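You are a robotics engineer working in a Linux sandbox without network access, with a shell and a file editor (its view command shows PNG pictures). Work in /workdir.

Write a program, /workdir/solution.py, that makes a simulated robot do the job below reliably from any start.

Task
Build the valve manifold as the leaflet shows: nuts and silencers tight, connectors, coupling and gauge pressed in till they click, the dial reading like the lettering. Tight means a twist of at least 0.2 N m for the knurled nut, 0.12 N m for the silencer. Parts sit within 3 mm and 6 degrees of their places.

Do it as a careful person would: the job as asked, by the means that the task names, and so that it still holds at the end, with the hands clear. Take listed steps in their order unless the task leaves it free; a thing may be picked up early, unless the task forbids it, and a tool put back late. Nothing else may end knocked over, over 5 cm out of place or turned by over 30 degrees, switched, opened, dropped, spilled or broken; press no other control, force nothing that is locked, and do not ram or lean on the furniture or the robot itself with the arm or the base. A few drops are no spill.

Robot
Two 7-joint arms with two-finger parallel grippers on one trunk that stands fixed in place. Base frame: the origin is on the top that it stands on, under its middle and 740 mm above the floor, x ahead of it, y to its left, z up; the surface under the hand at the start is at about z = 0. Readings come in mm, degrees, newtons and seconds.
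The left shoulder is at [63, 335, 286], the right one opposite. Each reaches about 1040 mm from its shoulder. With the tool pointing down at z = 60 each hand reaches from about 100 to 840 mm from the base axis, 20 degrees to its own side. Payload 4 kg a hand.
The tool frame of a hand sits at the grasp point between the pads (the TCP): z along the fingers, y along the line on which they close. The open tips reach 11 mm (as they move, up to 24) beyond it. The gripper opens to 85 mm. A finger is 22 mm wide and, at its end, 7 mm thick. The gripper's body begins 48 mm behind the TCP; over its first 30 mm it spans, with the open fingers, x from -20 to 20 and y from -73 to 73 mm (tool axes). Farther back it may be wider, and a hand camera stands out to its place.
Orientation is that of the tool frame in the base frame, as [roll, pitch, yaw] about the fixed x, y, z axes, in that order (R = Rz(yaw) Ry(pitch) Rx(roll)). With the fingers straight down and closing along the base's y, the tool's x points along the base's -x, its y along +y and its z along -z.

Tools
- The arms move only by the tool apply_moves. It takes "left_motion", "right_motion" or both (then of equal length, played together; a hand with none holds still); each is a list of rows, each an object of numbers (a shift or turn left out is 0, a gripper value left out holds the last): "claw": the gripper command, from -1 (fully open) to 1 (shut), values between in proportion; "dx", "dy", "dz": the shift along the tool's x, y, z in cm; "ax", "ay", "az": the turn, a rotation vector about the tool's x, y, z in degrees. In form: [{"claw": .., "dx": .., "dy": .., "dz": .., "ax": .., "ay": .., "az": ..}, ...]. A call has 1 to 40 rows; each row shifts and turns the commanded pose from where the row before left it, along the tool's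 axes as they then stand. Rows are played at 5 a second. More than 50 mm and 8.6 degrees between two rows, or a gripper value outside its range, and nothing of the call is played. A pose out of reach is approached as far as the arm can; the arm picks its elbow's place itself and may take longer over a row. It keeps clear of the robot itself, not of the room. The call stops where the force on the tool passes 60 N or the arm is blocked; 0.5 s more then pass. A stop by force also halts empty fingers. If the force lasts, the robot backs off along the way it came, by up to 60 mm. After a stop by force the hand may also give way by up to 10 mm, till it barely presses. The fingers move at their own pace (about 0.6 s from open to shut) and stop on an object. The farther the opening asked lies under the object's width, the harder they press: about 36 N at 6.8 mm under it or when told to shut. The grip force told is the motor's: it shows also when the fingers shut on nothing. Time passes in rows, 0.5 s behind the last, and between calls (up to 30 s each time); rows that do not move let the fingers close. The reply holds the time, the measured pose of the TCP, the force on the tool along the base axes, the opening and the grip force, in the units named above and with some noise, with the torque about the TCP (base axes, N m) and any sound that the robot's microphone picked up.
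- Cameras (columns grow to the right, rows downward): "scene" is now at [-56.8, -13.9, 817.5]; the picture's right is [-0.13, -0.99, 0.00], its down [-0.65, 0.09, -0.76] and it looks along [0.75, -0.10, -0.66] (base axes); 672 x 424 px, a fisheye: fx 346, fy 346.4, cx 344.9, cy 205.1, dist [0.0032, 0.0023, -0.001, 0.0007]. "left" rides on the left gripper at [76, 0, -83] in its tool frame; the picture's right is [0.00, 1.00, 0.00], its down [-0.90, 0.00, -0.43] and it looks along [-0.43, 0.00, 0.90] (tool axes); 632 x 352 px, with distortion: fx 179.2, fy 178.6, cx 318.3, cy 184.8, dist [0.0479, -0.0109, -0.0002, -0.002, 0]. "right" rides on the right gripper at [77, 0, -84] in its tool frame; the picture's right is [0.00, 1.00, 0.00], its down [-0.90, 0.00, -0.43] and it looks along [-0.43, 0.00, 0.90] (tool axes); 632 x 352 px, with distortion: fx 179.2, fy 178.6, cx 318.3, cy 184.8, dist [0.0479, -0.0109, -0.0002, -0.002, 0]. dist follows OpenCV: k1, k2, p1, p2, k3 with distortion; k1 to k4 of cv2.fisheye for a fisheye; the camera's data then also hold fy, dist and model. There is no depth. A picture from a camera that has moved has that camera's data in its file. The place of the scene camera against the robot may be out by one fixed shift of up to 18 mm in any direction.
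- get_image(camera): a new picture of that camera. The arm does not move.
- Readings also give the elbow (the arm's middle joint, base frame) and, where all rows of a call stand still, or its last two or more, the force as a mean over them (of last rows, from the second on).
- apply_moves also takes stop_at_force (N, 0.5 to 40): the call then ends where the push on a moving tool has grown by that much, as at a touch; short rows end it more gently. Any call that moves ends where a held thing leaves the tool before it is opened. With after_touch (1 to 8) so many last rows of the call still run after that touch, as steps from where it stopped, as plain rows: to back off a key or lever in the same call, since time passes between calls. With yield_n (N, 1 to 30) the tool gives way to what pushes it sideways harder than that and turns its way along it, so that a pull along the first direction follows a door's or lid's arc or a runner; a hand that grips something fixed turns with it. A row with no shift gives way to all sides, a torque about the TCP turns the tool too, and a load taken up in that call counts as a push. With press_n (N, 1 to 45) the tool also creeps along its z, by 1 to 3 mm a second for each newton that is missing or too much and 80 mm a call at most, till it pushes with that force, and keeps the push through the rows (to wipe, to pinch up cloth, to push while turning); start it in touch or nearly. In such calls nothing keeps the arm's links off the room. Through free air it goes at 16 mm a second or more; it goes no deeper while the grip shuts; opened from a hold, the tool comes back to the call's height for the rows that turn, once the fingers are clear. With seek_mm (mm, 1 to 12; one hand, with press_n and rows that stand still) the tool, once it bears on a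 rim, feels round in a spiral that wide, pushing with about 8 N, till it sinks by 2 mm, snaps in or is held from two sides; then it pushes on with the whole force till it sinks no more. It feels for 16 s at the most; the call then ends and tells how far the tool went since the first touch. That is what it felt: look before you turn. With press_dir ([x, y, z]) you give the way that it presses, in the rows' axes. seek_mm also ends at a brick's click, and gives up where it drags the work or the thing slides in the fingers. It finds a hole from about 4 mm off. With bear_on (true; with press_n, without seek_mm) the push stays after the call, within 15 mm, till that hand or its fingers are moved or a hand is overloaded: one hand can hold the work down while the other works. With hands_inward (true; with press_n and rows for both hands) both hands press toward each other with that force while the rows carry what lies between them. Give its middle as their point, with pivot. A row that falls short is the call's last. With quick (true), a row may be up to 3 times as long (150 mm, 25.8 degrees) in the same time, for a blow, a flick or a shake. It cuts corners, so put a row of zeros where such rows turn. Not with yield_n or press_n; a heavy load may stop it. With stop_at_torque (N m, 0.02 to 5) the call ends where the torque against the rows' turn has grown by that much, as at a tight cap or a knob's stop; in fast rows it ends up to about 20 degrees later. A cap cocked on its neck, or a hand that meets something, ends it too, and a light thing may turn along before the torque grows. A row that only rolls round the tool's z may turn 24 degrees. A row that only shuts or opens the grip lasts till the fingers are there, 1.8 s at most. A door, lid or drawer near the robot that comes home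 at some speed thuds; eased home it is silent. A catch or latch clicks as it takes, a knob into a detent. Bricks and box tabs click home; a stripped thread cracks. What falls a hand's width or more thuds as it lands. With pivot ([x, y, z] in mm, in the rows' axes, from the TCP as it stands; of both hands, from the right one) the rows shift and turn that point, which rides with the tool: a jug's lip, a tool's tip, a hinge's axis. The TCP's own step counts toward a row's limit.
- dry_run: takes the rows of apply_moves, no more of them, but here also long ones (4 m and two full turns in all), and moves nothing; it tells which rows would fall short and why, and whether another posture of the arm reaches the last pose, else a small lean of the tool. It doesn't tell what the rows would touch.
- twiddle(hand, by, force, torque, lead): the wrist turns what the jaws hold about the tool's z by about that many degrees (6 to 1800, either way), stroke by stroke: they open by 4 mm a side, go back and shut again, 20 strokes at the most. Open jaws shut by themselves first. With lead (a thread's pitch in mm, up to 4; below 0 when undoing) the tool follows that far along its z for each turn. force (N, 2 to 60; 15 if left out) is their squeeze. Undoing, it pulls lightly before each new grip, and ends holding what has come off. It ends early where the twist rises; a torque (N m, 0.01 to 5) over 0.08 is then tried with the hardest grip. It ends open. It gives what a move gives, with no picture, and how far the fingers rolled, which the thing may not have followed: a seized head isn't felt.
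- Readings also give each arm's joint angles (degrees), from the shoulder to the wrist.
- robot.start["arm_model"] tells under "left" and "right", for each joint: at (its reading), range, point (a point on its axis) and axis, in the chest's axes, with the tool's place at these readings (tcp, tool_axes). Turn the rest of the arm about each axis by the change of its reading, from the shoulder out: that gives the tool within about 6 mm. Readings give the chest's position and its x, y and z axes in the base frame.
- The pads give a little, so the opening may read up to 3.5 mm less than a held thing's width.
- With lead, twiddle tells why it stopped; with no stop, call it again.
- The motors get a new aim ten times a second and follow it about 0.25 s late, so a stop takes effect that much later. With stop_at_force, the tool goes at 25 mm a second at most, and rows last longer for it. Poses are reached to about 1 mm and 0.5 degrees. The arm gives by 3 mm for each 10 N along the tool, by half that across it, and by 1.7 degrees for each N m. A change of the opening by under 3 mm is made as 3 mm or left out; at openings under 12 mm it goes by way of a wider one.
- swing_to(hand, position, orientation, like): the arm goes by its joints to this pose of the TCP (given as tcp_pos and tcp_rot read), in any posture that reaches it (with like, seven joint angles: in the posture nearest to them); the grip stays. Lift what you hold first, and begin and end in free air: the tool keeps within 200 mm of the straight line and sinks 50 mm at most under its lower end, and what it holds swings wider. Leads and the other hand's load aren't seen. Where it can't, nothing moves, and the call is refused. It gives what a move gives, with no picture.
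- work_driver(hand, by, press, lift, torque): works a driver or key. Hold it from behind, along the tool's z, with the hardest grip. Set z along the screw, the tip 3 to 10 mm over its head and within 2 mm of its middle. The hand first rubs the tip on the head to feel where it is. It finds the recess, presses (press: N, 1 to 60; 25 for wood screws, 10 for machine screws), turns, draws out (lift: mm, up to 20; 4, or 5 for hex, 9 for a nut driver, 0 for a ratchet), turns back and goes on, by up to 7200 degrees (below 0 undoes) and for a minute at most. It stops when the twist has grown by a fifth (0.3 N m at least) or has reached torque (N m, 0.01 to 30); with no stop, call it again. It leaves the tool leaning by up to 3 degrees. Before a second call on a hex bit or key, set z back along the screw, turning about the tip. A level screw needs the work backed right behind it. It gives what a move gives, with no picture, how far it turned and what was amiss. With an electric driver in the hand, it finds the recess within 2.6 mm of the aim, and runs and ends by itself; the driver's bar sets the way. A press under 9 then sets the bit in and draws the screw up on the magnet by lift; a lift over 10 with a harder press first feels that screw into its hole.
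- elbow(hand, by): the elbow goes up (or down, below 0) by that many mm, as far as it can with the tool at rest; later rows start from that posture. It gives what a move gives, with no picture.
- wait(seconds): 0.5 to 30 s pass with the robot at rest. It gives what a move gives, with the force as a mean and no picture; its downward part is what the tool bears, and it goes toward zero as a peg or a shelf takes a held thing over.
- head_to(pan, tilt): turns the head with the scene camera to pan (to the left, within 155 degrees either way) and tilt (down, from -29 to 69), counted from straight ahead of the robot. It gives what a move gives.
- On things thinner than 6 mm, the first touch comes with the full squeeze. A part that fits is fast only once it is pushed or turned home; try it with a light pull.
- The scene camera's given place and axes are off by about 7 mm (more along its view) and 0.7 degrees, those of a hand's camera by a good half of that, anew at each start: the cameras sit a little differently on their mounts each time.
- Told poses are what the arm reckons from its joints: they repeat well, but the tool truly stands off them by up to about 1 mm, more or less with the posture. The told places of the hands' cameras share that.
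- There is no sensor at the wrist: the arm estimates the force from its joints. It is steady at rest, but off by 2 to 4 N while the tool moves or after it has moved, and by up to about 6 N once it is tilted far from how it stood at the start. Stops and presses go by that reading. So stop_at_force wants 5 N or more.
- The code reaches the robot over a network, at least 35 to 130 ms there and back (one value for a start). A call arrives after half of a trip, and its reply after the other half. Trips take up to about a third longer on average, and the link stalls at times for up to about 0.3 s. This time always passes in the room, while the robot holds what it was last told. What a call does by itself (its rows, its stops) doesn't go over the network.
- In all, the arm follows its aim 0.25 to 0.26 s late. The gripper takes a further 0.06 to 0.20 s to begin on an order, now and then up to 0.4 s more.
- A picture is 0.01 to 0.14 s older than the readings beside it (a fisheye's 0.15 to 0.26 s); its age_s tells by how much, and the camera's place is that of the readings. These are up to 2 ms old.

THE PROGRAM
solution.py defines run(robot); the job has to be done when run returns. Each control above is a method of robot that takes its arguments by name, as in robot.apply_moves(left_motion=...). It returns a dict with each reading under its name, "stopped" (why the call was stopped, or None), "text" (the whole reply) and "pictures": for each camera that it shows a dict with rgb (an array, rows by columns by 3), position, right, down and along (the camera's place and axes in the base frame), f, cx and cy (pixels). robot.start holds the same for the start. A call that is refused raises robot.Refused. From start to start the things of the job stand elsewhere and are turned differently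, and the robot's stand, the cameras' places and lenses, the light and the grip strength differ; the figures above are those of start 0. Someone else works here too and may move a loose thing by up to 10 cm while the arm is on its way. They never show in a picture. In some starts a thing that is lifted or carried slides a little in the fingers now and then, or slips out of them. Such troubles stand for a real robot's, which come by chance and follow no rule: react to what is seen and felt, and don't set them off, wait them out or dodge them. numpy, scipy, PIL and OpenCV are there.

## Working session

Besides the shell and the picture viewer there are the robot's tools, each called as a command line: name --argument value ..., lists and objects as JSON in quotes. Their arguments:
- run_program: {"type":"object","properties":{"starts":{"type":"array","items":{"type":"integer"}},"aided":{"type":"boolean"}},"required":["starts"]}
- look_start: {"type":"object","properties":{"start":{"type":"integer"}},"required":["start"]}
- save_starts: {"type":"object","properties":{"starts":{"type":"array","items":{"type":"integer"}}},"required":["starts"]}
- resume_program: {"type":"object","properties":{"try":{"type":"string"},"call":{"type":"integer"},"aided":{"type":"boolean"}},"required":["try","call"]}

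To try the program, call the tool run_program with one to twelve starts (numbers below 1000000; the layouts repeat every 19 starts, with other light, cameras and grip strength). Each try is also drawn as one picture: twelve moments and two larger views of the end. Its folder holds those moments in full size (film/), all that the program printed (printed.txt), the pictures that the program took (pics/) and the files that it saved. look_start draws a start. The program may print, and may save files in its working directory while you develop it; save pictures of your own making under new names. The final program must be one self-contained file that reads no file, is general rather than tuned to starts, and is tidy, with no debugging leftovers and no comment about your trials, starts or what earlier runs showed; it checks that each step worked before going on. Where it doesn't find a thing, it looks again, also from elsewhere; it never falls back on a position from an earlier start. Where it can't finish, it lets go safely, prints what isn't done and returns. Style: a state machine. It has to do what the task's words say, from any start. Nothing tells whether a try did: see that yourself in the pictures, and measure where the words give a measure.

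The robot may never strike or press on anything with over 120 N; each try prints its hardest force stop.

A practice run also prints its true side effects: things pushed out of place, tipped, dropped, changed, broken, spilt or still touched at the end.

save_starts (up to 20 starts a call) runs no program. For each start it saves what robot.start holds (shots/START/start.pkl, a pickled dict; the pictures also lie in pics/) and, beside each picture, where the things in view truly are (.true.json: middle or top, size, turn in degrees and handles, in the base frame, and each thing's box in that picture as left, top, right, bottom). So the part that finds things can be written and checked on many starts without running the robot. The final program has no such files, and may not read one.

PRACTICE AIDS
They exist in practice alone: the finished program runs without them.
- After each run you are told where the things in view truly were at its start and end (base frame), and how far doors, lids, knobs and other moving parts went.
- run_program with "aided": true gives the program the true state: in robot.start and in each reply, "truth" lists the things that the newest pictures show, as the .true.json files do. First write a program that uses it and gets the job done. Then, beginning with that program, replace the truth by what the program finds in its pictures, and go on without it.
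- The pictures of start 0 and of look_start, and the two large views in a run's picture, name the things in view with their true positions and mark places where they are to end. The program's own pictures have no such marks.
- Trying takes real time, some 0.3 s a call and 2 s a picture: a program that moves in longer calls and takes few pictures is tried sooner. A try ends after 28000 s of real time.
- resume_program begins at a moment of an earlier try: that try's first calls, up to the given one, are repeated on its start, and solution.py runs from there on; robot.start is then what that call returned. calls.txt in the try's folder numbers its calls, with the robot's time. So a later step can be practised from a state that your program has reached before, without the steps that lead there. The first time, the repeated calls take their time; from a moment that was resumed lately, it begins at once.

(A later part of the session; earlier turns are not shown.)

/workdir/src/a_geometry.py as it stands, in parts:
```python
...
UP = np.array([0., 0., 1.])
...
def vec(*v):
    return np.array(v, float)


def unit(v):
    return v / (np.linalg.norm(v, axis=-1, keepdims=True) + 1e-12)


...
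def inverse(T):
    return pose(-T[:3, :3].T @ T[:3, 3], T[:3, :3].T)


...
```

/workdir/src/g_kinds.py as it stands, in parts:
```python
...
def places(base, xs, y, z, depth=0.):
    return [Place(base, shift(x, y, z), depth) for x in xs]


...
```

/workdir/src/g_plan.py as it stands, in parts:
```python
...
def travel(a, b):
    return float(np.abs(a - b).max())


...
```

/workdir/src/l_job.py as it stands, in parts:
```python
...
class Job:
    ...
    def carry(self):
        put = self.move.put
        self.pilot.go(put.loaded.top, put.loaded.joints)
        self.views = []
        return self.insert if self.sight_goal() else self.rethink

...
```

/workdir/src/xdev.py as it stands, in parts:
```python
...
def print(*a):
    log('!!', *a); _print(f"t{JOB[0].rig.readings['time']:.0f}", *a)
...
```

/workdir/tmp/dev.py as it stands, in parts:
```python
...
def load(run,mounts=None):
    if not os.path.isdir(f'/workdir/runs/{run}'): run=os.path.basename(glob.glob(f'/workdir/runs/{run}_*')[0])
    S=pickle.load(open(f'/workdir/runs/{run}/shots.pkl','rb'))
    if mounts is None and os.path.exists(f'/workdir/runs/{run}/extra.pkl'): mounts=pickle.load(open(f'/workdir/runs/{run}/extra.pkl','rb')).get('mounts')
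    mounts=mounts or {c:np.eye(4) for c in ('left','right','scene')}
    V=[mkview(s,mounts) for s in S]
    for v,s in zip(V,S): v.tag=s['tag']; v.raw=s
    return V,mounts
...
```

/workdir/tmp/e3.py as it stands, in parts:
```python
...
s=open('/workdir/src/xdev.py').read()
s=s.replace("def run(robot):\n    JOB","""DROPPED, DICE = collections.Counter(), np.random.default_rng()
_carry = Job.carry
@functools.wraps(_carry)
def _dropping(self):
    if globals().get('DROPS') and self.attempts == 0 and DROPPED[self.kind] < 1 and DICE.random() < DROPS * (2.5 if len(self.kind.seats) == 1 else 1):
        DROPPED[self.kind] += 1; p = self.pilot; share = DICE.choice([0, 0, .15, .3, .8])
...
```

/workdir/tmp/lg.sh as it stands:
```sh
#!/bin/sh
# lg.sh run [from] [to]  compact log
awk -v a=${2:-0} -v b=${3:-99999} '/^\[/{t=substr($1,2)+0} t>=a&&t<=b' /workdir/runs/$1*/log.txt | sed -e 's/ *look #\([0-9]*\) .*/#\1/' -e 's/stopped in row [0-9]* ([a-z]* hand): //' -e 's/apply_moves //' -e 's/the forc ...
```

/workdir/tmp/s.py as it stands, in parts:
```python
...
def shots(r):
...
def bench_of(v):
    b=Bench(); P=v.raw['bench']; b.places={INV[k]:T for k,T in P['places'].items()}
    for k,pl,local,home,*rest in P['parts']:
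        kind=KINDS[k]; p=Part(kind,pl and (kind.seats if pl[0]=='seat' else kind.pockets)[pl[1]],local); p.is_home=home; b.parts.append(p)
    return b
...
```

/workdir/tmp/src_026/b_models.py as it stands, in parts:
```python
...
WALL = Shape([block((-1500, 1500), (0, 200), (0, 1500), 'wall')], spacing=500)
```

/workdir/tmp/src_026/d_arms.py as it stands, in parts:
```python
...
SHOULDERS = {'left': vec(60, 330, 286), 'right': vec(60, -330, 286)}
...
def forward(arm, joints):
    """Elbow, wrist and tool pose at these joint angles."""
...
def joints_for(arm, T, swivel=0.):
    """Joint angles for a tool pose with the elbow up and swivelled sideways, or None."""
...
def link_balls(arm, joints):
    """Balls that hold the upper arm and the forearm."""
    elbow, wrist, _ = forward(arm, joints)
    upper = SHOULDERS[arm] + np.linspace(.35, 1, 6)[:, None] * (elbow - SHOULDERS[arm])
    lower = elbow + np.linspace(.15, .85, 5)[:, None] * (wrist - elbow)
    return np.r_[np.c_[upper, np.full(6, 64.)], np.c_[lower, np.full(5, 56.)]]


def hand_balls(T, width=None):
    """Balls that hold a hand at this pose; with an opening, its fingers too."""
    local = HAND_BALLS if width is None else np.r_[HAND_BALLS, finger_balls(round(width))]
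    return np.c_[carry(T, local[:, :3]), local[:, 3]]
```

View /workdir/runs/031_start105/film.png

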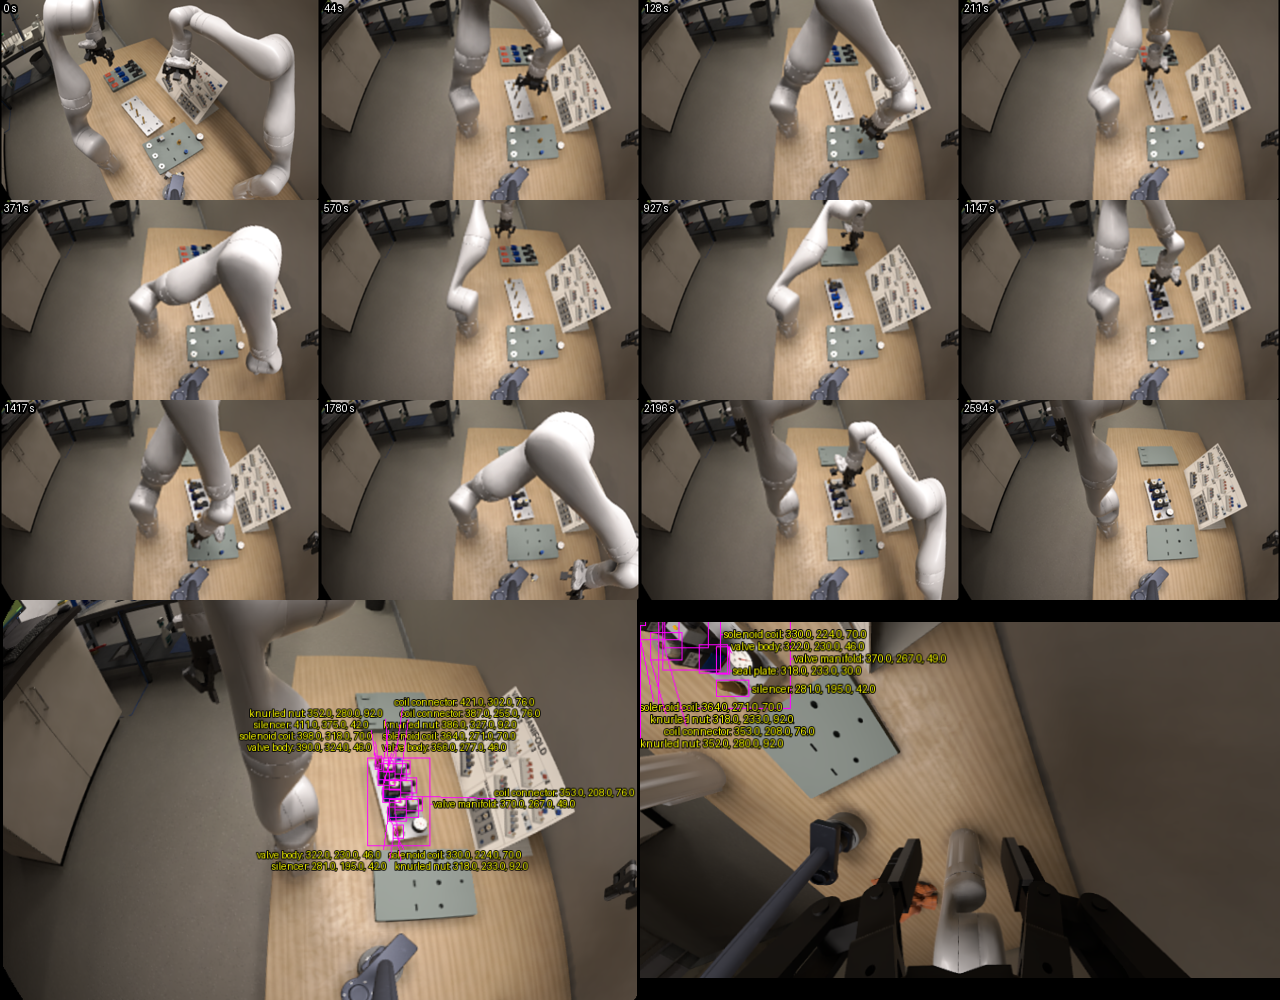

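```bash
cd /workdir && cat src/d_arms.py && grep -n "WALL\|TRUNK" src/b_models.py && cat > tmp/w1.py <<'EOF'
exec(open('/workdir/tmp/s.py').read())
S=shots('031_start105')
for i in range(176,200):
    v=S[i]; d=v.raw; b=bench_of(v); W=inverse(b.places[WALL]); q=np.array(d['right_joint angles'])
    balls=link_balls('right',q); gapw=-carry(W,balls[:,:3])[:,1]-balls[:,3]
    T=v.tools['right']; qq=[joints_for('right',T,s) for s in (0,)]
    print(i,d['tag'],round(d['time']),q,'elbow',d['right_elbow'],'wall gap',gapw.min().round(),gapw.argmin(),'elbow-wall',(-carry(W,np.array(d['right_elbow']))[1]).round(),'model0',qq[0])
EOF
python tmp/w1.py; W=200 tmp/lg.sh 031_start105 2400 2600
```

```text
# ---------------------------------------------------------------------------
# The robot's own build: gripper, joints, and the parts that stand still
# ---------------------------------------------------------------------------

UPPER_ARM, FOREARM, WRIST = 420.8, 314.4, 309.5
SHOULDERS = {'left': vec(60, 330, 286), 'right': vec(60, -330, 286)}
SENSES = {'left': vec(-1, 1, 1, 1, 1, 1, 1), 'right': vec(1, 1, -1, 1, -1, 1, -1)}
JOINT_LOW, JOINT_HIGH = vec(-171, -123, -171, 5, -171, -114, -167), vec(171, 123, 171, 143.5, 171, 114, 167)
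CAMERA = vec(76, 0, -83)
PAD_HALF, PAD_LENGTH, FULL_OPENING = 11., 38., 85.
HALF_TURN = np.diag([-1., -1., 1.])


def tip_reach(width):
    """How far the fingertips stand beyond the TCP at this opening."""
    return 11 + .94 * (math.sqrt(57.15 ** 2 - (min(width, FULL_OPENING) / 2 - 4.9) ** 2) - 43.04)


def finger_solids(width):
    tip, y = tip_reach(width), width / 2
    solids = []
    for side in (np.eye(4), turn(2, 180)):
        knuckle = [(y, tip - 38), (y + 14, tip - 37), (y + 31, tip - 44), (y + 32, tip - 52),
                   (62 + y / 7, -64 - y / 2.3), (56 + y / 7, -72 - y / 2.3), (8, -86), (8, -72)]
        solids += [block((-PAD_HALF, PAD_HALF), (y, y + 7), (tip - PAD_LENGTH, tip), 'hand', frame=side),
                   prism([(y + 7, tip - 5), (y + 13.5, tip - 9), (y + 13.5, tip - 40), (y + 7, tip - 40)],
                         (-10, 10), 'hand', side),
                   prism(knuckle, (-15, 15), 'hand', side)]
    return solids + [prism([(-20, -48), (20, -48), (40, -80), (-40, -80)], (-20, 20), 'hand')]


@functools.lru_cache(maxsize=None)
def hand_shape(width):
    return Shape(finger_solids(width), spacing=4)


@functools.lru_cache(maxsize=None)
def finger_points(width):
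    """Points over the fingers, their links and the palm."""
    shape = hand_shape(width)
    return np.concatenate([shape.corners, shape.points, shape.skin[0]])


def balls(radius, *centres):
    return [(*centre, radius) for centre in centres]


HAND_BALLS = np.array(
    balls(22, *[(0, y, -82) for y in (-22, 0, 22)])
    + balls(41, *[(0, 0, z) for z in range(-118, -260, -22)])
    + balls(13, *[(-45, y, z) for y in (-8, 8) for z in (-91, -109)])
    + balls(13, *[(x, y, z) for x, z in ((72, -91), (88, -98), (80, -106), (64, -102)) for y in (-6, 6)])
    + balls(10, (52, 0, -110), (42, 0, -116))
    + balls(21, *[(x, y, -151) for x in (46, 68) for y in (-25, 0, 25)])
    + balls(50, (0, 0, -280)) + balls(66, (0, 0, -WRIST)), float)


@functools.lru_cache(maxsize=None)
def finger_balls(width):
    """A few balls that hold the fingers, for paths through free air."""
    tip, y = tip_reach(width), width / 2
    return np.array([ball for s in (-1, 1) for ball in
                     balls(14, (0, s * (y + 6), tip - 9), (0, s * (y + 6), tip - 27))
                     + balls(21, (0, s * (y + 16), tip - 49), (0, s * 50, -76))] + balls(26, (0, 0, -68)), float)


TRUNK = Shape([rod(0, 25, 52, 'robot'), block((-40, 76), (-27, 27), (60, 108), 'robot'), rod(0, 100, 36, 'robot'),
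               Solid([[(x + dx, y, z) for x, y in ((25, 25), (-25, 25), (-25, -25), (25, -25))]
                      for dx, z in ((-15, 100), (-85, 850))], 'robot')]
              + [rod(0, 340, 52, 'robot', shift(*SHOULDERS[arm][:2]), 12) for arm in ARMS], spacing=20)


def joint_turn(axis, degrees):
    return turn(axis, degrees)[:3, :3]


def forward(arm, joints):
    """Elbow, wrist and tool pose at these joint angles."""
    a = SENSES[arm] * joints
    R = joint_turn(2, a[0]) @ joint_turn(1, a[1])
    elbow = SHOULDERS[arm] + UPPER_ARM * R[:, 2]
    R = R @ joint_turn(2, a[2]) @ joint_turn(1, a[3])
    wrist = elbow + FOREARM * R[:, 2]
    R = R @ joint_turn(2, a[4]) @ joint_turn(1, a[5]) @ joint_turn(2, a[6]) @ HALF_TURN
    return elbow, wrist, pose(wrist + WRIST * R[:, 2], R)


def joints_for(arm, T, swivel=0.):
    """Joint angles for a tool pose with the elbow up and swivelled sideways, or None."""
    reach = T[:3, 3] - WRIST * T[:3, 2] - SHOULDERS[arm]
    length = math.sqrt(reach @ reach)
    if not 200 < length < UPPER_ARM + FOREARM - 8 or math.hypot(*reach[:2]) < 80:
        return None
    line = reach / length
    along = (UPPER_ARM ** 2 - FOREARM ** 2 + length ** 2) / (2 * length)
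    upward = unit(UP - line[2] * line)
    sideways = unit(vec(-line[1], line[0], 0))
    elbow = along * line + math.sqrt(UPPER_ARM ** 2 - along ** 2) * (
        math.cos(math.radians(swivel)) * upward + math.sin(math.radians(swivel)) * sideways)
    sign = 1. if elbow[:2] @ line[:2] >= 0 else -1.
    a = np.zeros(7)
    a[0] = math.degrees(math.atan2(sign * elbow[1], sign * elbow[0]))
    a[1] = sign * math.degrees(math.acos(min(elbow[2] / UPPER_ARM, 1.)))
    R = joint_turn(2, a[0]) @ joint_turn(1, a[1])
    x, y, z = (reach - elbow) @ R / FOREARM
    a[2], a[3] = math.degrees(math.atan2(y, x)), math.degrees(math.acos(min(z, 1.)))
    M = (R @ joint_turn(2, a[2]) @ joint_turn(1, a[3])).T @ T[:3, :3] @ HALF_TURN
    a[4:] = np.degrees([math.atan2(M[1, 2], M[0, 2]), math.acos(min(M[2, 2], 1.)), math.atan2(M[2, 1], -M[2, 0])])
    if abs(a[4]) > 110:
        a[4:] = wrap(a[4] + 180), -a[5], wrap(a[6] + 180)
    joints = SENSES[arm] * a
    return joints if (joints > JOINT_LOW).all() and (joints < JOINT_HIGH).all() else None


def link_balls(arm, joints):
    """Balls that hold the upper arm and the forearm."""
    elbow, wrist, _ = forward(arm, joints)
    upper = SHOULDERS[arm] + np.linspace(.35, 1, 6)[:, None] * (elbow - SHOULDERS[arm])
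    lower = elbow + np.linspace(.15, .85, 5)[:, None] * (wrist - elbow)
    return np.r_[np.c_[upper, np.full(6, 64.)], np.c_[lower, np.full(5, 56.)]]


def hand_balls(T, width=None):
    """Balls that hold a hand at this pose; with an opening, its fingers too."""
    local = HAND_BALLS if width is None else np.r_[HAND_BALLS, finger_balls(round(width))]
    return np.c_[carry(T, local[:, :3]), local[:, 3]]
60:WALL = Shape([block((-1500, 1500), (0, 200), (0, 1500), 'wall')], spacing=500)
176 examine 2288 [ 46.9  20.5   0.  131.1  74.   22.5  64.7] elbow [165.0, -225.8, 680.0] wall gap 192.0 0 elbow-wall 255.0 model0 [ 47.09  20.55  -0.   131.21  74.08  22.56  64.38]
177 examine 2297 [ 26.9  16.1   0.3 133.9  -7.   10.3  10.3] elbow [167.0, -281.9, 690.0] wall gap 122.0 10 elbow-wall 214.0 model0 [ 26.92  16.14  -0.   133.9   -5.6   10.13   8.5 ]
178 approach 2309 [ 18.5  11.9  -1.7 136.4 -59.2  12.4 137.4] elbow [143.9, -308.1, 698.0] wall gap 104.0 10 elbow-wall 211.0 model0 [ 20.24  11.85  -0.   136.41 -59.95  12.64 137.99]
179 approach 2317 [ 17.4  16.1  -2.3 130.1 -54.1  13.7 132.4] elbow [173.0, -300.0, 690.1] wall gap 85.0 10 elbow-wall 196.0 model0 [ 19.6   16.04  -0.   130.09 -55.59  14.23 133.73]
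180 approach 2325 [ 18.   16.7  -0.3 128.9 -53.5  16.4 133.5] elbow [177.1, -298.0, 689.0] wall gap 78.0 10 elbow-wall 195.0 model0 [ 18.49  16.7   -0.   128.85 -53.5   16.32 133.21]
181 approach 2327 [-10.2  36.6 -40.  131.  -63.2 -11.3 148.9] elbow [302.1, -381.2, 626.1] wall gap -15.0 5 elbow-wall 48.0 model0 [ 19.16  29.36   0.   131.93  68.15 -13.27  13.41]
182 approach 2334 [ 17.5  17.    0.  127.8 -49.3  17.5 130.4] elbow [178.8, -298.1, 688.2] wall gap 73.0 10 elbow-wall 194.0 model0 [ 17.66  17.03   0.   127.73 -49.05  17.4  130.02]
183 approach 2343 [ 15.4  17.   -2.1 128.  -49.8  17.  130.8] elbow [180.0, -302.1, 688.0] wall gap 71.0 10 elbow-wall 190.0 model0 [ 17.31  16.98   0.   128.11 -51.5   17.36 132.28]
184 approach 2350 [ 18.8  16.9   1.7 128.  -51.   17.7 132.1] elbow [177.8, -296.0, 687.7] wall gap 73.0 10 elbow-wall 196.0 model0 [ 17.68  16.99   0.   127.91 -49.85  17.14 130.79]
185 approach 2358 [ 17.6  17.    0.9 128.  -51.9  18.  133.4] elbow [178.9, -298.0, 688.2] wall gap 70.0 10 elbow-wall 194.0 model0 [ 17.11  16.98   0.   127.98 -51.37  17.71 132.66]
186 approach 2366 [ 18.8  16.9   1.8 128.3 -53.   17.6 134.1] elbow [177.8, -295.9, 687.9] wall gap 73.0 10 elbow-wall 196.0 model0 [ 17.57  17.01  -0.   128.15 -51.51  17.04 132.54]
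187 approach 2374 [ 14.8  17.1  -2.5 128.  -50.   16.9 132. ] elbow [181.1, -303.9, 688.1] wall gap 69.0 10 elbow-wall 188.0 model0 [ 17.12  17.03   0.   128.06 -51.83  17.53 133.55]
188 approach 2382 [ 16.3  17.1  -1.  127.8 -50.1  17.4 131.7] elbow [180.0, -300.2, 687.8] wall gap 70.0 10 elbow-wall 191.0 model0 [ 17.36  17.07  -0.   127.83 -50.53  17.54 131.91]
189 approach 2389 [ 18.2  17.    1.1 128.  -51.5  17.9 133.1] elbow [179.1, -296.9, 688.0] wall gap 72.0 10 elbow-wall 194.0 model0 [ 17.41  17.05   0.   127.9  -50.66  17.53 132.1 ]
190 approach 2397 [ 18.3  17.    1.8 128.1 -52.5  18.3 134.5] elbow [177.9, -296.1, 688.0] wall gap 71.0 10 elbow-wall 196.0 model0 [ 17.1   17.05  -0.   128.   -51.06  17.7  132.96]
191 approach 2406 [ 15.   17.2  -2.  128.  -50.8  17.5 132.9] elbow [181.1, -302.9, 688.1] wall gap 68.0 10 elbow-wall 189.0 model0 [ 16.88  17.13  -0.   127.97 -52.09  17.97 133.9 ]
192 approach 2414 [ 16.8  16.9   0.3 128.5 -54.6  17.8 136.7] elbow [179.0, -299.9, 688.0] wall gap 70.0 10 elbow-wall 192.0 model0 [ 16.76  16.96   0.   128.49 -54.4   17.58 136.35]
193 approach 2430 [ 78.5  37.5  90.3 137.3 -80.6  60.8 -14.1] elbow [124.0, -76.1, 615.9] wall gap 124.0 10 elbow-wall 391.0 model0 [ 17.51  12.65  -0.   135.61 -62.51  15.87 -35.82]
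194 approach 2432 [ 65.8  52.   73.6 134.4 -99.   65.6  -5.1] elbow [207.1, -28.1, 540.1] wall gap 107.0 10 elbow-wall 367.0 model0 [  18.29   30.06    0.    132.77   64.32  -16.11 -161.31]
195 carry 2450 [  76.2   27.1    0.6  109.3   34.2   57.6 -128.1] elbow [111.0, -145.1, 661.0] wall gap 225.0 0 elbow-wall 350.0 model0 [  76.02   27.13    0.    109.3    34.46   57.81 -128.52]
196 insert 2454 [  79.    38.3    4.   113.5   39.5   44.7 -138.4] elbow [114.9, -74.0, 616.0] wall gap 242.0 0 elbow-wall 398.0 model0 [  76.45   38.44    0.    113.39   42.13   46.25 -141.09]
197 release 2466 [  79.5   35.4    4.5  113.1   38.3   47.9 -136.2] elbow [109.8, -91.0, 628.9] wall gap 239.0 0 elbow-wall 390.0 model0 [  76.54   35.49   -0.    112.99   40.94   49.42 -138.89]
198 approach 2474 [  54.1   23.9    2.1  110.3   -1.3   46.  -156.3] elbow [164.2, -195.1, 670.9] wall gap 200.0 0 elbow-wall 277.0 model0 [  52.8    23.92    0.    110.3    -0.08   45.91 -157.75]
199 approach 2476 [  54.2   29.4    2.4  113.6   -2.    37.1 -155.9] elbow [185.0, -166.2, 652.0] wall gap 202.0 0 elbow-wall 283.0 model0 [  52.64   29.45   -0.    113.54   -0.15   37.05 -157.91]
[2401s choose| PLAN right c55 w40 pocket | lean28^ sl22 op14 at[464. -102. 12.] | lean30v sl0 op14 at[299. -15. 22.] cpu2
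[2401s approach|#191| part c1.1 m0.65 [-0.1 0.1 0. 0 0.1 0. ]| c1163 {} z90.1 w54.5 stop:the arm was blocked (upper arm on somet |!! Setback in approach: the arm was blocked (upper arm on something ou
[2408s recover
[2409s choose| PLAN right c55 w40 pocket | lean28^ sl22 op14 at[464. -102. 12.] | lean30v sl0 op14 at[299. -15. 22.] cpu2
[2409s approach|#192| part c1.0 m0.65 [0.2 0.1 0.1 -0.4 0.2 0.1]| c1169 {} z91.5 w54.5 stop:the arm was blocked (upper arm on somet |!! Setback in approach: the arm was blocked (upper arm on something
[2416s recover
[2417s choose| PLAN right c63 w40 pocket | lean28v sl22 op14 at[464. -103. 12.] | lean30^ sl0 op14 at[299. -15. 22.] cpu2
[2417s approach|#193| part c-0.5 m0.66 [-0.5 -0.9 -0.5 -0.6 -0.5 0. ]|#194| part c-0.6 m0.75 [0.2 -0.5 -1.9 -1.8 0.7 0. ]
[2432s grasp| feel short-0.3 miss[-0.2 0.6] | grip 39.6
[2442s carry|#195| hold [0.1 -0.1 0. -0.1 -0.5 0 ] 
[2450s insert|#196| hold [-0.4 0.2 -0.1 0.1 -0.4 0 ] | c1193 z64.8 w39.6 stop:force | feel short16.8 miss[0.1 -0.2] h14.5| c1194 {'press_n': 10.0, 'seek_mm': 4} z52.0 w39.6 stop:it sank and bears agai
[2462s release| add gauge p[298.7 -14.7 21.8] yaw-120.1 tilt0.0 placed|#197
[2467s verify| standing gauge c1.8 m0.70 [0. 0.2 -0.5 -0.1 0 0. ]| -> standing
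[2467s choose| PLAN right c11 w40 seat | lean0v sl0 op14 at[299. -15. 21.] | lean0v sl0 op14 at[333. 165. 28.] cpu3
[2467s approach|#198| part c2.4 m0.88 [-0.1 0.8 0. 0 0. -0.1]| needle None|#199| part c2.5 m0.83 [-0.1 0. 0. 0 0. 0. ]| needle -152.0
[2479s choose| PLAN right c9 w40 seat | lean0v sl0 op14 at[300. -15. 21.] | lean0^ sl0 op14 at[333. 165. 28.] cpu2
[2479s approach|#200| part c2.5 m0.88 [0. 0.3 0 0 0 -0.1]| needle 0.0|#201| part c2.1 m0.83 [0.2 0.2 0. 0. 0. 0.6]| needle 0.0
[2488s grasp| feel short0.1 miss[-0.2 0.3] | grip 39.6
[2497s carry|#202| hold [0. -0.1 0. 1. -0.3 0. ] | needle -2.0
[2501s insert|#203| hold [0 0.2 0 -0.2 0.3 0 ] | needle 0.0| feel short2.7 miss[0.3 0.2] h0.4
[2508s press| c1229 {'press_n': 30.0} z53.3 w39.3 heard:snap | pressed h-0.8 off[-0.2 1. ]
[2510s release| add gauge p[332.8 165.4 28.2] yaw54.1 tilt0.0 placed|#204
[2515s verify| standing gauge c0.3 m0.85 [0.2 0.1 -0.1 0 -0.2 -0.1]| needle 0.0| -> HOME
[2515s choose| PLAN left c43 w19 seat | lean0^ sl0 op14 at[211. -12. 22.] | lean0v sl0 op14 at[456. 336. 28.] cpu3
[2515s approach|#205| part c1.3 m0.90 [0.4 0.9 0 0. 0. 0 ]|#206| part c1.7 m0.83 [-0.2 0 0. 0 0 -0.1]
[2538s grasp| feel short0.1 miss[0.4 -0.4] | grip 18.8
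[2547s carry|#207| hold [-0.6 -0.2 -0.2 0.2 0.5 0 ] | refit plate m0.87 d[-1.5 0. -0.1]
[2552s insert|#208| hold [0.3 0.2 0.1 -0.4 0.2 0 ] | c1256 z65.7 w18.8 stop:force | feel short12.2 miss[0.5 -0.2] h10.4
[2558s press| c1257 {'press_n': 28.0, 'seek_mm': 4} z55.7 w18.8 stop:it sank and bears again, or is held from heard:snap | pressed h0.4 off[0.8 0.4]
[2561s release| add coupling p[455.1 334.4 28.1] yaw-51.1 tilt0.0 placed|#209
[2565s verify| standing coupling c1.8 m0.81 [0.1 0.2 -0.3 -0.2 0.1 0 ]| -> HOME
[2565s check_all|#210|#211|#212| standing silencer c2.2 m0.73 [0.1 -0.5 0.5 -0.2 0 0 ]| standing silencer c2.0 m0.75 [0.1 0.3 0.1 -0.2 0.1 0. ]| standing knurled nut c1.2 m0.94 [0 0.1 -0.2 0.1 0. 0 ]|
[2587s finish|END 2594.3
```

```bash
cd /workdir && cat > tmp/w2.py <<'EOF'
exec(open('/workdir/tmp/s.py').read())
def swivel_of(arm,q):
    e,w,_=forward(arm,q); line=unit(w-SHOULDERS[arm]); up=unit(UP-line[2]*line); side=unit(vec(-line[1],line[0],0)); e=e-SHOULDERS[arm]
    return math.degrees(math.atan2(e@side,e@up))
rows=[]
for run in sorted(glob.glob('/workdir/runs/0[23]*')):
    if os.path.basename(run)<'024' or not os.path.exists(run+'/shots.pkl'): continue
    S=pickle.load(open(run+'/shots.pkl','rb'))
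    for i in range(1,len(S)):
        a,b=S[i-1],S[i]
        if a['cam']==b['cam']!='scene' and (a['tag'],b['tag']) in (('approach','approach'),('carry','insert'),('insert','release')) and b['time']-a['time']<(5 if a['tag']=='approach' else 25):
            arm=a['cam']; qa,qb=(np.array(d[arm+'_joint angles']) for d in (a,b))
            sa,sb=swivel_of(arm,qa),swivel_of(arm,qb); T=forward(arm,qb)[2]; m=joints_for(arm,T,sa)
            W=inverse(b['bench']['places']['wall']); balls=np.r_[link_balls(arm,qb),hand_balls(T)]; g=(-carry(W,balls[:,:3])[:,1]-balls[:,3]).min()
            if m is None: m=qb*np.nan
            rows.append((os.path.basename(run)[4:],i,b['tag'],sa,sb,qa[5],m[5],travel(qa,m),np.linalg.norm(forward(arm,m)[0]-forward(arm,qb)[0]) if np.isfinite(m).all() else -1,g))
    del S
pickle.dump(rows,open('tmp/drift.pkl','wb'))
R=np.array([r[3:] for r in rows]); print(len(R))
print('drift pct',np.percentile(R[:,5],[50,90,99,100]),'wall gap',np.percentile(R[:,6],[0,.5,1,5]))
for r in sorted(rows,key=lambda r:-r[8])[:28]: print(r[0],r[1],r[2],'swivel %.0f->%.0f q6 %.0f->%.0f travel %.0f drift %.0f gap %.0f'%r[3:])
for lo,hi in ((0,10),(10,15),(15,20),(20,30),(30,45),(45,200)):
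    k=(np.minimum(abs(R[:,2]),abs(R[:,3]))>=lo)&(np.minimum(abs(R[:,2]),abs(R[:,3]))<hi)
    if k.any(): print('q6',lo,hi,k.sum(),np.percentile(R[k,5],[50,90,100]))
for lo,hi in ((0,15),(15,25),(25,35),(35,50),(50,400)):
    k=(R[:,4]>=lo)&(R[:,4]<hi)
    if k.any(): print('travel',lo,hi,k.sum(),np.percentile(R[k,5],[50,90,100]))
EOF
python tmp/w2.py
```

```text
3314
drift pct [  1.07   5.24  23.62 124.08] wall gap [-14.51  21.17  46.26 135.29]
start105 181 approach swivel -0->-23 q6 16->-13 travel 121 drift 124 gap -15
start101 339 approach swivel 1->19 q6 4->-15 travel 62 drift 97 gap 213
start100 166 insert swivel 25->45 q6 -9->-21 travel 51 drift 96 gap 211
start119 130 approach swivel -1->9 q6 10->-16 travel 105 drift 58 gap 254
start87 139 approach swivel -26->-16 q6 -10->-21 travel 35 drift 54 gap 197
start106 149 approach swivel -27->-17 q6 -10->-20 travel 30 drift 51 gap 188
start120 148 approach swivel 1->-9 q6 23->17 travel 30 drift 49 gap 183
start203 43 release swivel 0->-9 q6 39->43 travel 72 drift 46 gap 254
start96 259 insert swivel 25->33 q6 -7->-13 travel 31 drift 41 gap 291
start90 125 insert swivel -3->-14 q6 110->103 travel 9 drift 38 gap 50
start93 151 insert swivel 0->-7 q6 -21->-29 travel 28 drift 37 gap 375
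start91 132 insert swivel -4->-16 q6 109->107 travel 14 drift 37 gap 216
start109 126 insert swivel -3->-14 q6 110->102 travel 9 drift 37 gap 70
start86 120 insert swivel 27->20 q6 39->26 travel 27 drift 35 gap 305
start85 147 approach swivel -26->-20 q6 -13->-18 travel 27 drift 34 gap 179
start102 141 insert swivel -48->-42 q6 103->105 travel 23 drift 33 gap 178
start201 211 approach swivel -26->-20 q6 -10->-19 travel 24 drift 32 gap 109
start85 50 insert swivel 0->-8 q6 104->96 travel 9 drift 31 gap 209
start201 171 insert swivel 1->-5 q6 -30->-44 travel 28 drift 30 gap 163
start105 194 approach swivel 46->51 q6 61->60 travel 21 drift 29 gap 41
start106 131 insert swivel 1->-5 q6 -30->-44 travel 26 drift 29 gap 241
start104 27 insert swivel -1->-8 q6 103->95 travel 9 drift 29 gap 225
start117 138 insert swivel -1->-7 q6 102->92 travel 9 drift 27 gap 401
start200 149 insert swivel 1->-4 q6 -22->-35 travel 20 drift 27 gap 222
start104 110 insert swivel -0->-5 q6 44->32 travel 26 drift 26 gap 397
start201 155 insert swivel 0->-5 q6 -31->-46 travel 28 drift 26 gap 165
start86 151 insert swivel 0->-4 q6 -31->-42 travel 26 drift 26 gap 231
start101 287 insert swivel -47->-41 q6 107->103 travel 10 drift 26 gap 239
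q6 0 10 17 [17.22 70.69 97.3 ]
q6 10 15 19 [ 13.29  38.95 124.08]
q6 15 20 34 [ 3.22 13.27 48.73]
q6 20 30 447 [ 1.59  7.47 37.11]
q6 30 45 1216 [ 0.93  4.55 46.48]
q6 45 200 1579 [ 1.    4.66 38.48]
travel 0 15 3005 [ 0.97  4.36 38.48]
travel 15 25 251 [ 2.83 15.39 32.69]
travel 25 35 20 [25.77 48.96 53.71]
travel 35 50 12 [ 2.78 12.79 20.41]
travel 50 400 24 [  6.08  84.78 124.08]
```

```bash
cd /workdir && W=260 tmp/lg.sh 031_start111 1540 2000;  grep -m6 -E '^   (wall|leaflet|manifold|tray)' runs/031_start111/log.txt
```

```text
[1550s release| add knurled nut p[238.9 -28.3 85.6] yaw-76.4 tilt0.1 placed|#108
[1557s verify| standing knurled nut c1.2 m0.93 [1.1 0.1 2.4 0 0.5 0. ]| -> HOME
[1557s choose| PLAN left c10 w24 seat | lean0^ sl0 op14 at[299. -263. 22.] | lean0v sl0 op14 at[204. -18. 66.] cpu1
[1557s approach|#109| part c1.1 m0.84 [0.1 0.2 0 0. 0. 0.1]| faith379|#110| part c0.9 m0.78 [-0.1 0.1 0 0. 0. 0.8]| faith486
[1565s grasp| feel short-0.5 miss[-0.1 -0.1] | grip 23.9
[1575s carry| c737 swing_to {} z164.4 w0.0 stop:stopped (left hand): the held thing left the tool; the commanded pose heard:thud |!! Setback in carry: stopped (left hand): the held thing left the tool; the commanded pose is now the measured one
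[1577s recover
[1577s search|#111|#112| identify connector c1.6 m0.55 M1.88 p[55.2 -109.7 25.6] yaw85.2 tilt90.0| identify connector c1.6 m0.55 M1.72 p[55.2 -109.7 25.6] yaw85.2 tilt90.0| identify connector c2.5 m0.67 M1.70 p[442.6 -311.1 44.6] yaw-74.7 tilt90.5| add connect
[1589s examine|#113|#114| identify connector c2.9 m0.62 M1.93 p[437.2 -307. 43.7] yaw-31.4 tilt91.2| add connector p[437.2 -307. 43.7] yaw-31.4 tilt91.2 loose| faith51| faith82
[1605s choose| PLAN left c20 w24 seat | lean1v sl1 op14 at[304. -324. 22.] | lean0^ sl0 op14 at[204. -18. 66.] cpu0
[1605s approach|#115| part c1.5 m0.89 [0.1 0.7 0 0 0 -0.1]| faith374|#116| part c1.4 m0.86 [0.2 -0.1 0 0. 0 0.1]| faith466
[1616s grasp| feel short-0.0 miss[0. 0.2] | grip 23.9
[1626s carry|#117| hold [0.6 -0.1 2.7 0.1 0.8 0 ] | faith511
[1631s insert|#118| hold [0.1 0 0. -0.5 0 0. ] | faith586| c772 z104.1 w23.9 stop:force | feel short12.2 miss[-1.5 0.3] h10.1
[1637s press| c773 {'press_n': 28.0, 'seek_mm': 4} z96.5 w23.9 stop:it sank and bears again, or is held from heard:snap | pressed h2.5 off[-1.5 0.8]
[1643s release| add connector p[204.9 -17.6 66. ] yaw-106.4 tilt0.1 placed|#119
[1648s verify| standing connector c1.0 m0.73 [0.3 -0.6 2.7 0.3 0.3 0.8]|#120|#121| standing connector c1.5 m0.79 [-0.1 -0.1 0.9 0.1 -0.1 -0.2]| -> HOME
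[1658s choose| PLAN right c53 w24 seat | lean0v sl0 op14 at[308. -384. 22.] | lean0v sl0 op14 at[221. 38. 66.] cpu0
[1658s approach|#122| part c1.2 m0.85 [0.4 -0.4 0 0. 0 0.3]| faith381|#123| part c0.9 m0.86 [0.1 -0.3 0 0 0. -0.6]| faith486
[1674s grasp| feel short-0.0 miss[-0.2 0 ] | grip 23.9
[1683s carry|#124| hold [-0.1 0.3 0 0.1 0.1 0. ] | faith558
[1690s insert|#125| hold [-0.1 0 -0.1 -0.1 0.1 0. ] | faith651| c806 z100.1 w23.9 stop:force | feel short10.7 miss[0.3 1.2] h8.5
[1696s press| c807 {'press_n': 28.0, 'seek_mm': 4} z92.2 w23.9 stop:it sank and bears again, or is held fro heard:snap | pressed h0.6 off[-0.4 0.9]
[1700s release| add connector p[220.3 38.7 66. ] yaw-106.4 tilt0.1 placed|#126
[1704s verify| standing connector c0.8 m0.90 [-0.5 -0.2 0.4 0.4 -0.3 -0.3]| -> HOME
[1704s choose| PLAN right c108 w0 table | lean0v sl0 op0 arcNone at[437. -307. 44.] | lean0v sl0 op0 arcNone at[482. -307. 44.] cpu2
[1704s approach| grip 0.0|#127| part c2.9 m0.68 [0.2 0 0.4 0. 0.3 0. ]| faith116|#128| part c2.7 m0.77 [0.2 0 0.3 0.1 0.3 0 ]| faith154
[1716s drag| feel short-0.2 miss[-0.6 0.4] | c822 {'press_n': 7.0} z65.8 w0.0 
[1726s examine|#129|#130| identify connector c2.8 m0.59 M1.87 p[426. -306.3 45.6] yaw31.7 tilt86.8| identify connector c2.8 m0.59 M1.87 p[426. -306.3 45.6] yaw31.7 tilt86.8| add connector p[426. -306.3 45.6] yaw31.7 tilt86.8 loose| faith14| faith8
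[1739s choose| PLAN right c97 w0 table | lean0v sl0 op0 arcNone at[426. -306. 46.] | lean0v sl0 op0 arcNone at[471. -306. 46.] cpu2
[1739s approach| grip 0.0|#131| part c2.6 m0.81 [0.5 0 -1.3 -0.2 -0.1 -0.1]| faith10|#132| part c2.5 m0.79 [0.3 0 -0.4 -0.1 -0.1 -0.1]| faith0
[1758s drag| feel short-0.6 miss[-0.6 0.3] | c840 {'press_n': 7.0} z62.8 w0.0 
[1768s examine|#133|#134| identify connector c2.8 m0.72 M2.11 p[428.7 -304.8 43.2] yaw17.2 tilt76.6| add connector p[428.7 -304.8 43.2] yaw17.2 tilt76.6 loose| faith41| faith49
[1781s choose| PLAN right c96 w0 table | lean0v sl0 op0 arcNone at[429. -305. 43.] | lean0v sl0 op0 arcNone at[474. -305. 43.] cpu2
[1781s approach| grip 0.0|#135| part c2.7 m0.59 [0.1 0 0.6 0.3 -0.2 -0.1]| identify connector c3.0 m0.76 M2.49 p[431.7 -324.2 44.7] yaw-179.1 tilt92.9| faith65
[1796s choose| PLAN right c113 w0 table | lean0v sl0 op0 arcNone at[432. -324. 45.] | lean0v sl0 op0 arcNone at[477. -324. 45.] cpu2
[1796s approach| grip 0.0|#136| part c2.8 m0.75 [0.1 0 0.1 0 0.2 0 ]| faith79|#137| part c2.7 m0.77 [0.2 0 0.1 -0.1 0.1 0. ]| faith95
[1803s drag| feel short-0.6 miss[0. -0.8] | c862 {'press_n': 7.0} z67.9 w0.0 
[1812s examine|#138|#139| identify connector c2.7 m0.62 M1.89 p[426.6 -305.9 45.5] yaw27.7 tilt87.5| add connector p[426.6 -305.9 45.5] yaw27.7 tilt87.5 loose| faith28| faith35
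[1826s choose| PLAN right c97 w0 table | lean0v sl0 op0 arcNone at[427. -306. 45.] | lean0v sl0 op0 arcNone at[472. -306. 45.] cpu2
[1826s approach| grip 0.0|#140| part c2.7 m0.73 [0.5 0 -1.4 -0.3 0.1 -0.1]| faith44|#141| part c2.6 m0.79 [0.5 0.1 -0.4 0 -0.2 -0.1]| faith38
[1842s drag| c879 {'stop_at_force': 5.0} z99.2 w0.0 stop:force | feel short21.2 miss[-0.3 0 ] | c880 {'press_n': 7.0} z71.7 w0.0 
[1850s examine|#142|#143| identify connector c2.8 m0.66 M2.07 p[430. -304. 43.5] yaw10.7 tilt77.5| add connector p[430. -304. 43.5] yaw10.7 tilt77.5 loose| faith37| faith45
[1864s choose| PLAN right c99 w0 table | lean0v sl0 op0 arcNone at[430. -304. 43.] | lean0v sl0 op0 arcNone at[475. -304. 43.] cpu2
[1864s approach| grip 0.0|#144| part c2.8 m0.65 [-0.3 -0.1 0. 0.1 -0.4 0. ]| faith78|#145| part c2.7 m0.65 [-0.2 -0.1 -0.2 -0.1 -0.2 0.1]| faith110
[1880s drag| feel short-0.6 miss[0.3 0. ] | c898 {'press_n': 7.0} z63.0 w0.0 
[1889s examine|#146|#147| identify connector c2.7 m0.60 M1.89 p[428.4 -306.4 45.7] yaw23.5 tilt89.0| identify connector c2.7 m0.60 M1.89 p[428.4 -306.4 45.7] yaw23.5 tilt89.0| add connector p[428.4 -306.4 45.7] yaw23.5 tilt89.0 loose| faith20| faith31
[1902s choose| PLAN right c96 w0 table | lean0v sl0 op0 arcNone at[428. -306. 46.] | lean0v sl0 op0 arcNone at[473. -306. 46.] cpu2
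[1902s approach| grip 0.0|#148| part c2.7 m0.73 [0.4 0 -1.2 -0.4 0.1 -0.1]| faith31|#149| part c2.6 m0.76 [0.1 -0.2 -0.7 -0.1 -0.1 -0.1]| faith22
[1920s drag| feel short-0.3 miss[0.5 0.8] | c916 {'press_n': 7.0} z64.3 w0.0 
[1930s examine|#150|#151| identify connector c2.8 m0.63 M2.04 p[427.4 -306.4 45.3] yaw28.1 tilt88.5| add connector p[427.4 -306.4 45.3] yaw28.1 tilt88.5 loose| faith20| faith31
[1943s choose| PLAN right c95 w0 table | lean0v sl0 op0 arcNone at[427. -306. 45.] | lean0v sl0 op0 arcNone at[472. -306. 45.] cpu1
[1943s approach| grip 0.0|#152| part c2.7 m0.76 [0.4 -0.1 -1.4 -0.3 0.1 -0.1]| faith37|#153| part c2.6 m0.81 [0.2 0 -0.5 0.1 -0.5 0. ]| faith28
[1958s drag| feel short-1.0 miss[0 -0.6] | c934 {'press_n': 7.0} z64.8 w0.0 
[1968s examine|#154|#155| identify connector c2.9 m0.65 M2.17 p[434.3 -306.3 45. ] yaw-21.9 tilt89.7| add connector p[434.3 -306.3 45. ] yaw-21.9 tilt89.7 loose| faith33| faith53
[1981s choose| PLAN right c112 w0 table | lean0v sl0 op0 arcNone at[434. -306. 45.] | lean0v sl0 op0 arcNone at[479. -306. 45.] cpu2
[1981s approach| grip 0.0|#156| part c2.8 m0.72 [0.2 0.1 0.3 -0.1 -0.1 -0.1]| faith66|#157| part c2.7 m0.72 [0. 0 0.2 -0.2 0.1 0 ]| faith88
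[1997s drag| feel short-0.8 miss[-0.4 0.2] | c952 {'press_n': 7.0} z66.8 w0.0 
   leaflet p[515.8  50.    0. ] yaw-87.4 tilt0.0
   tray of valve parts p[327.9 332.3  -0.1] yaw-107.4 tilt0.0
   manifold plate p[234.3  34.8   0. ] yaw-106.6 tilt0.0
   tray of fittings p[ 333.2 -321.5    0. ] yaw-86.2 tilt0.0
   wall p[741.8  48.4   0. ] yaw-90.4 tilt0.0
```

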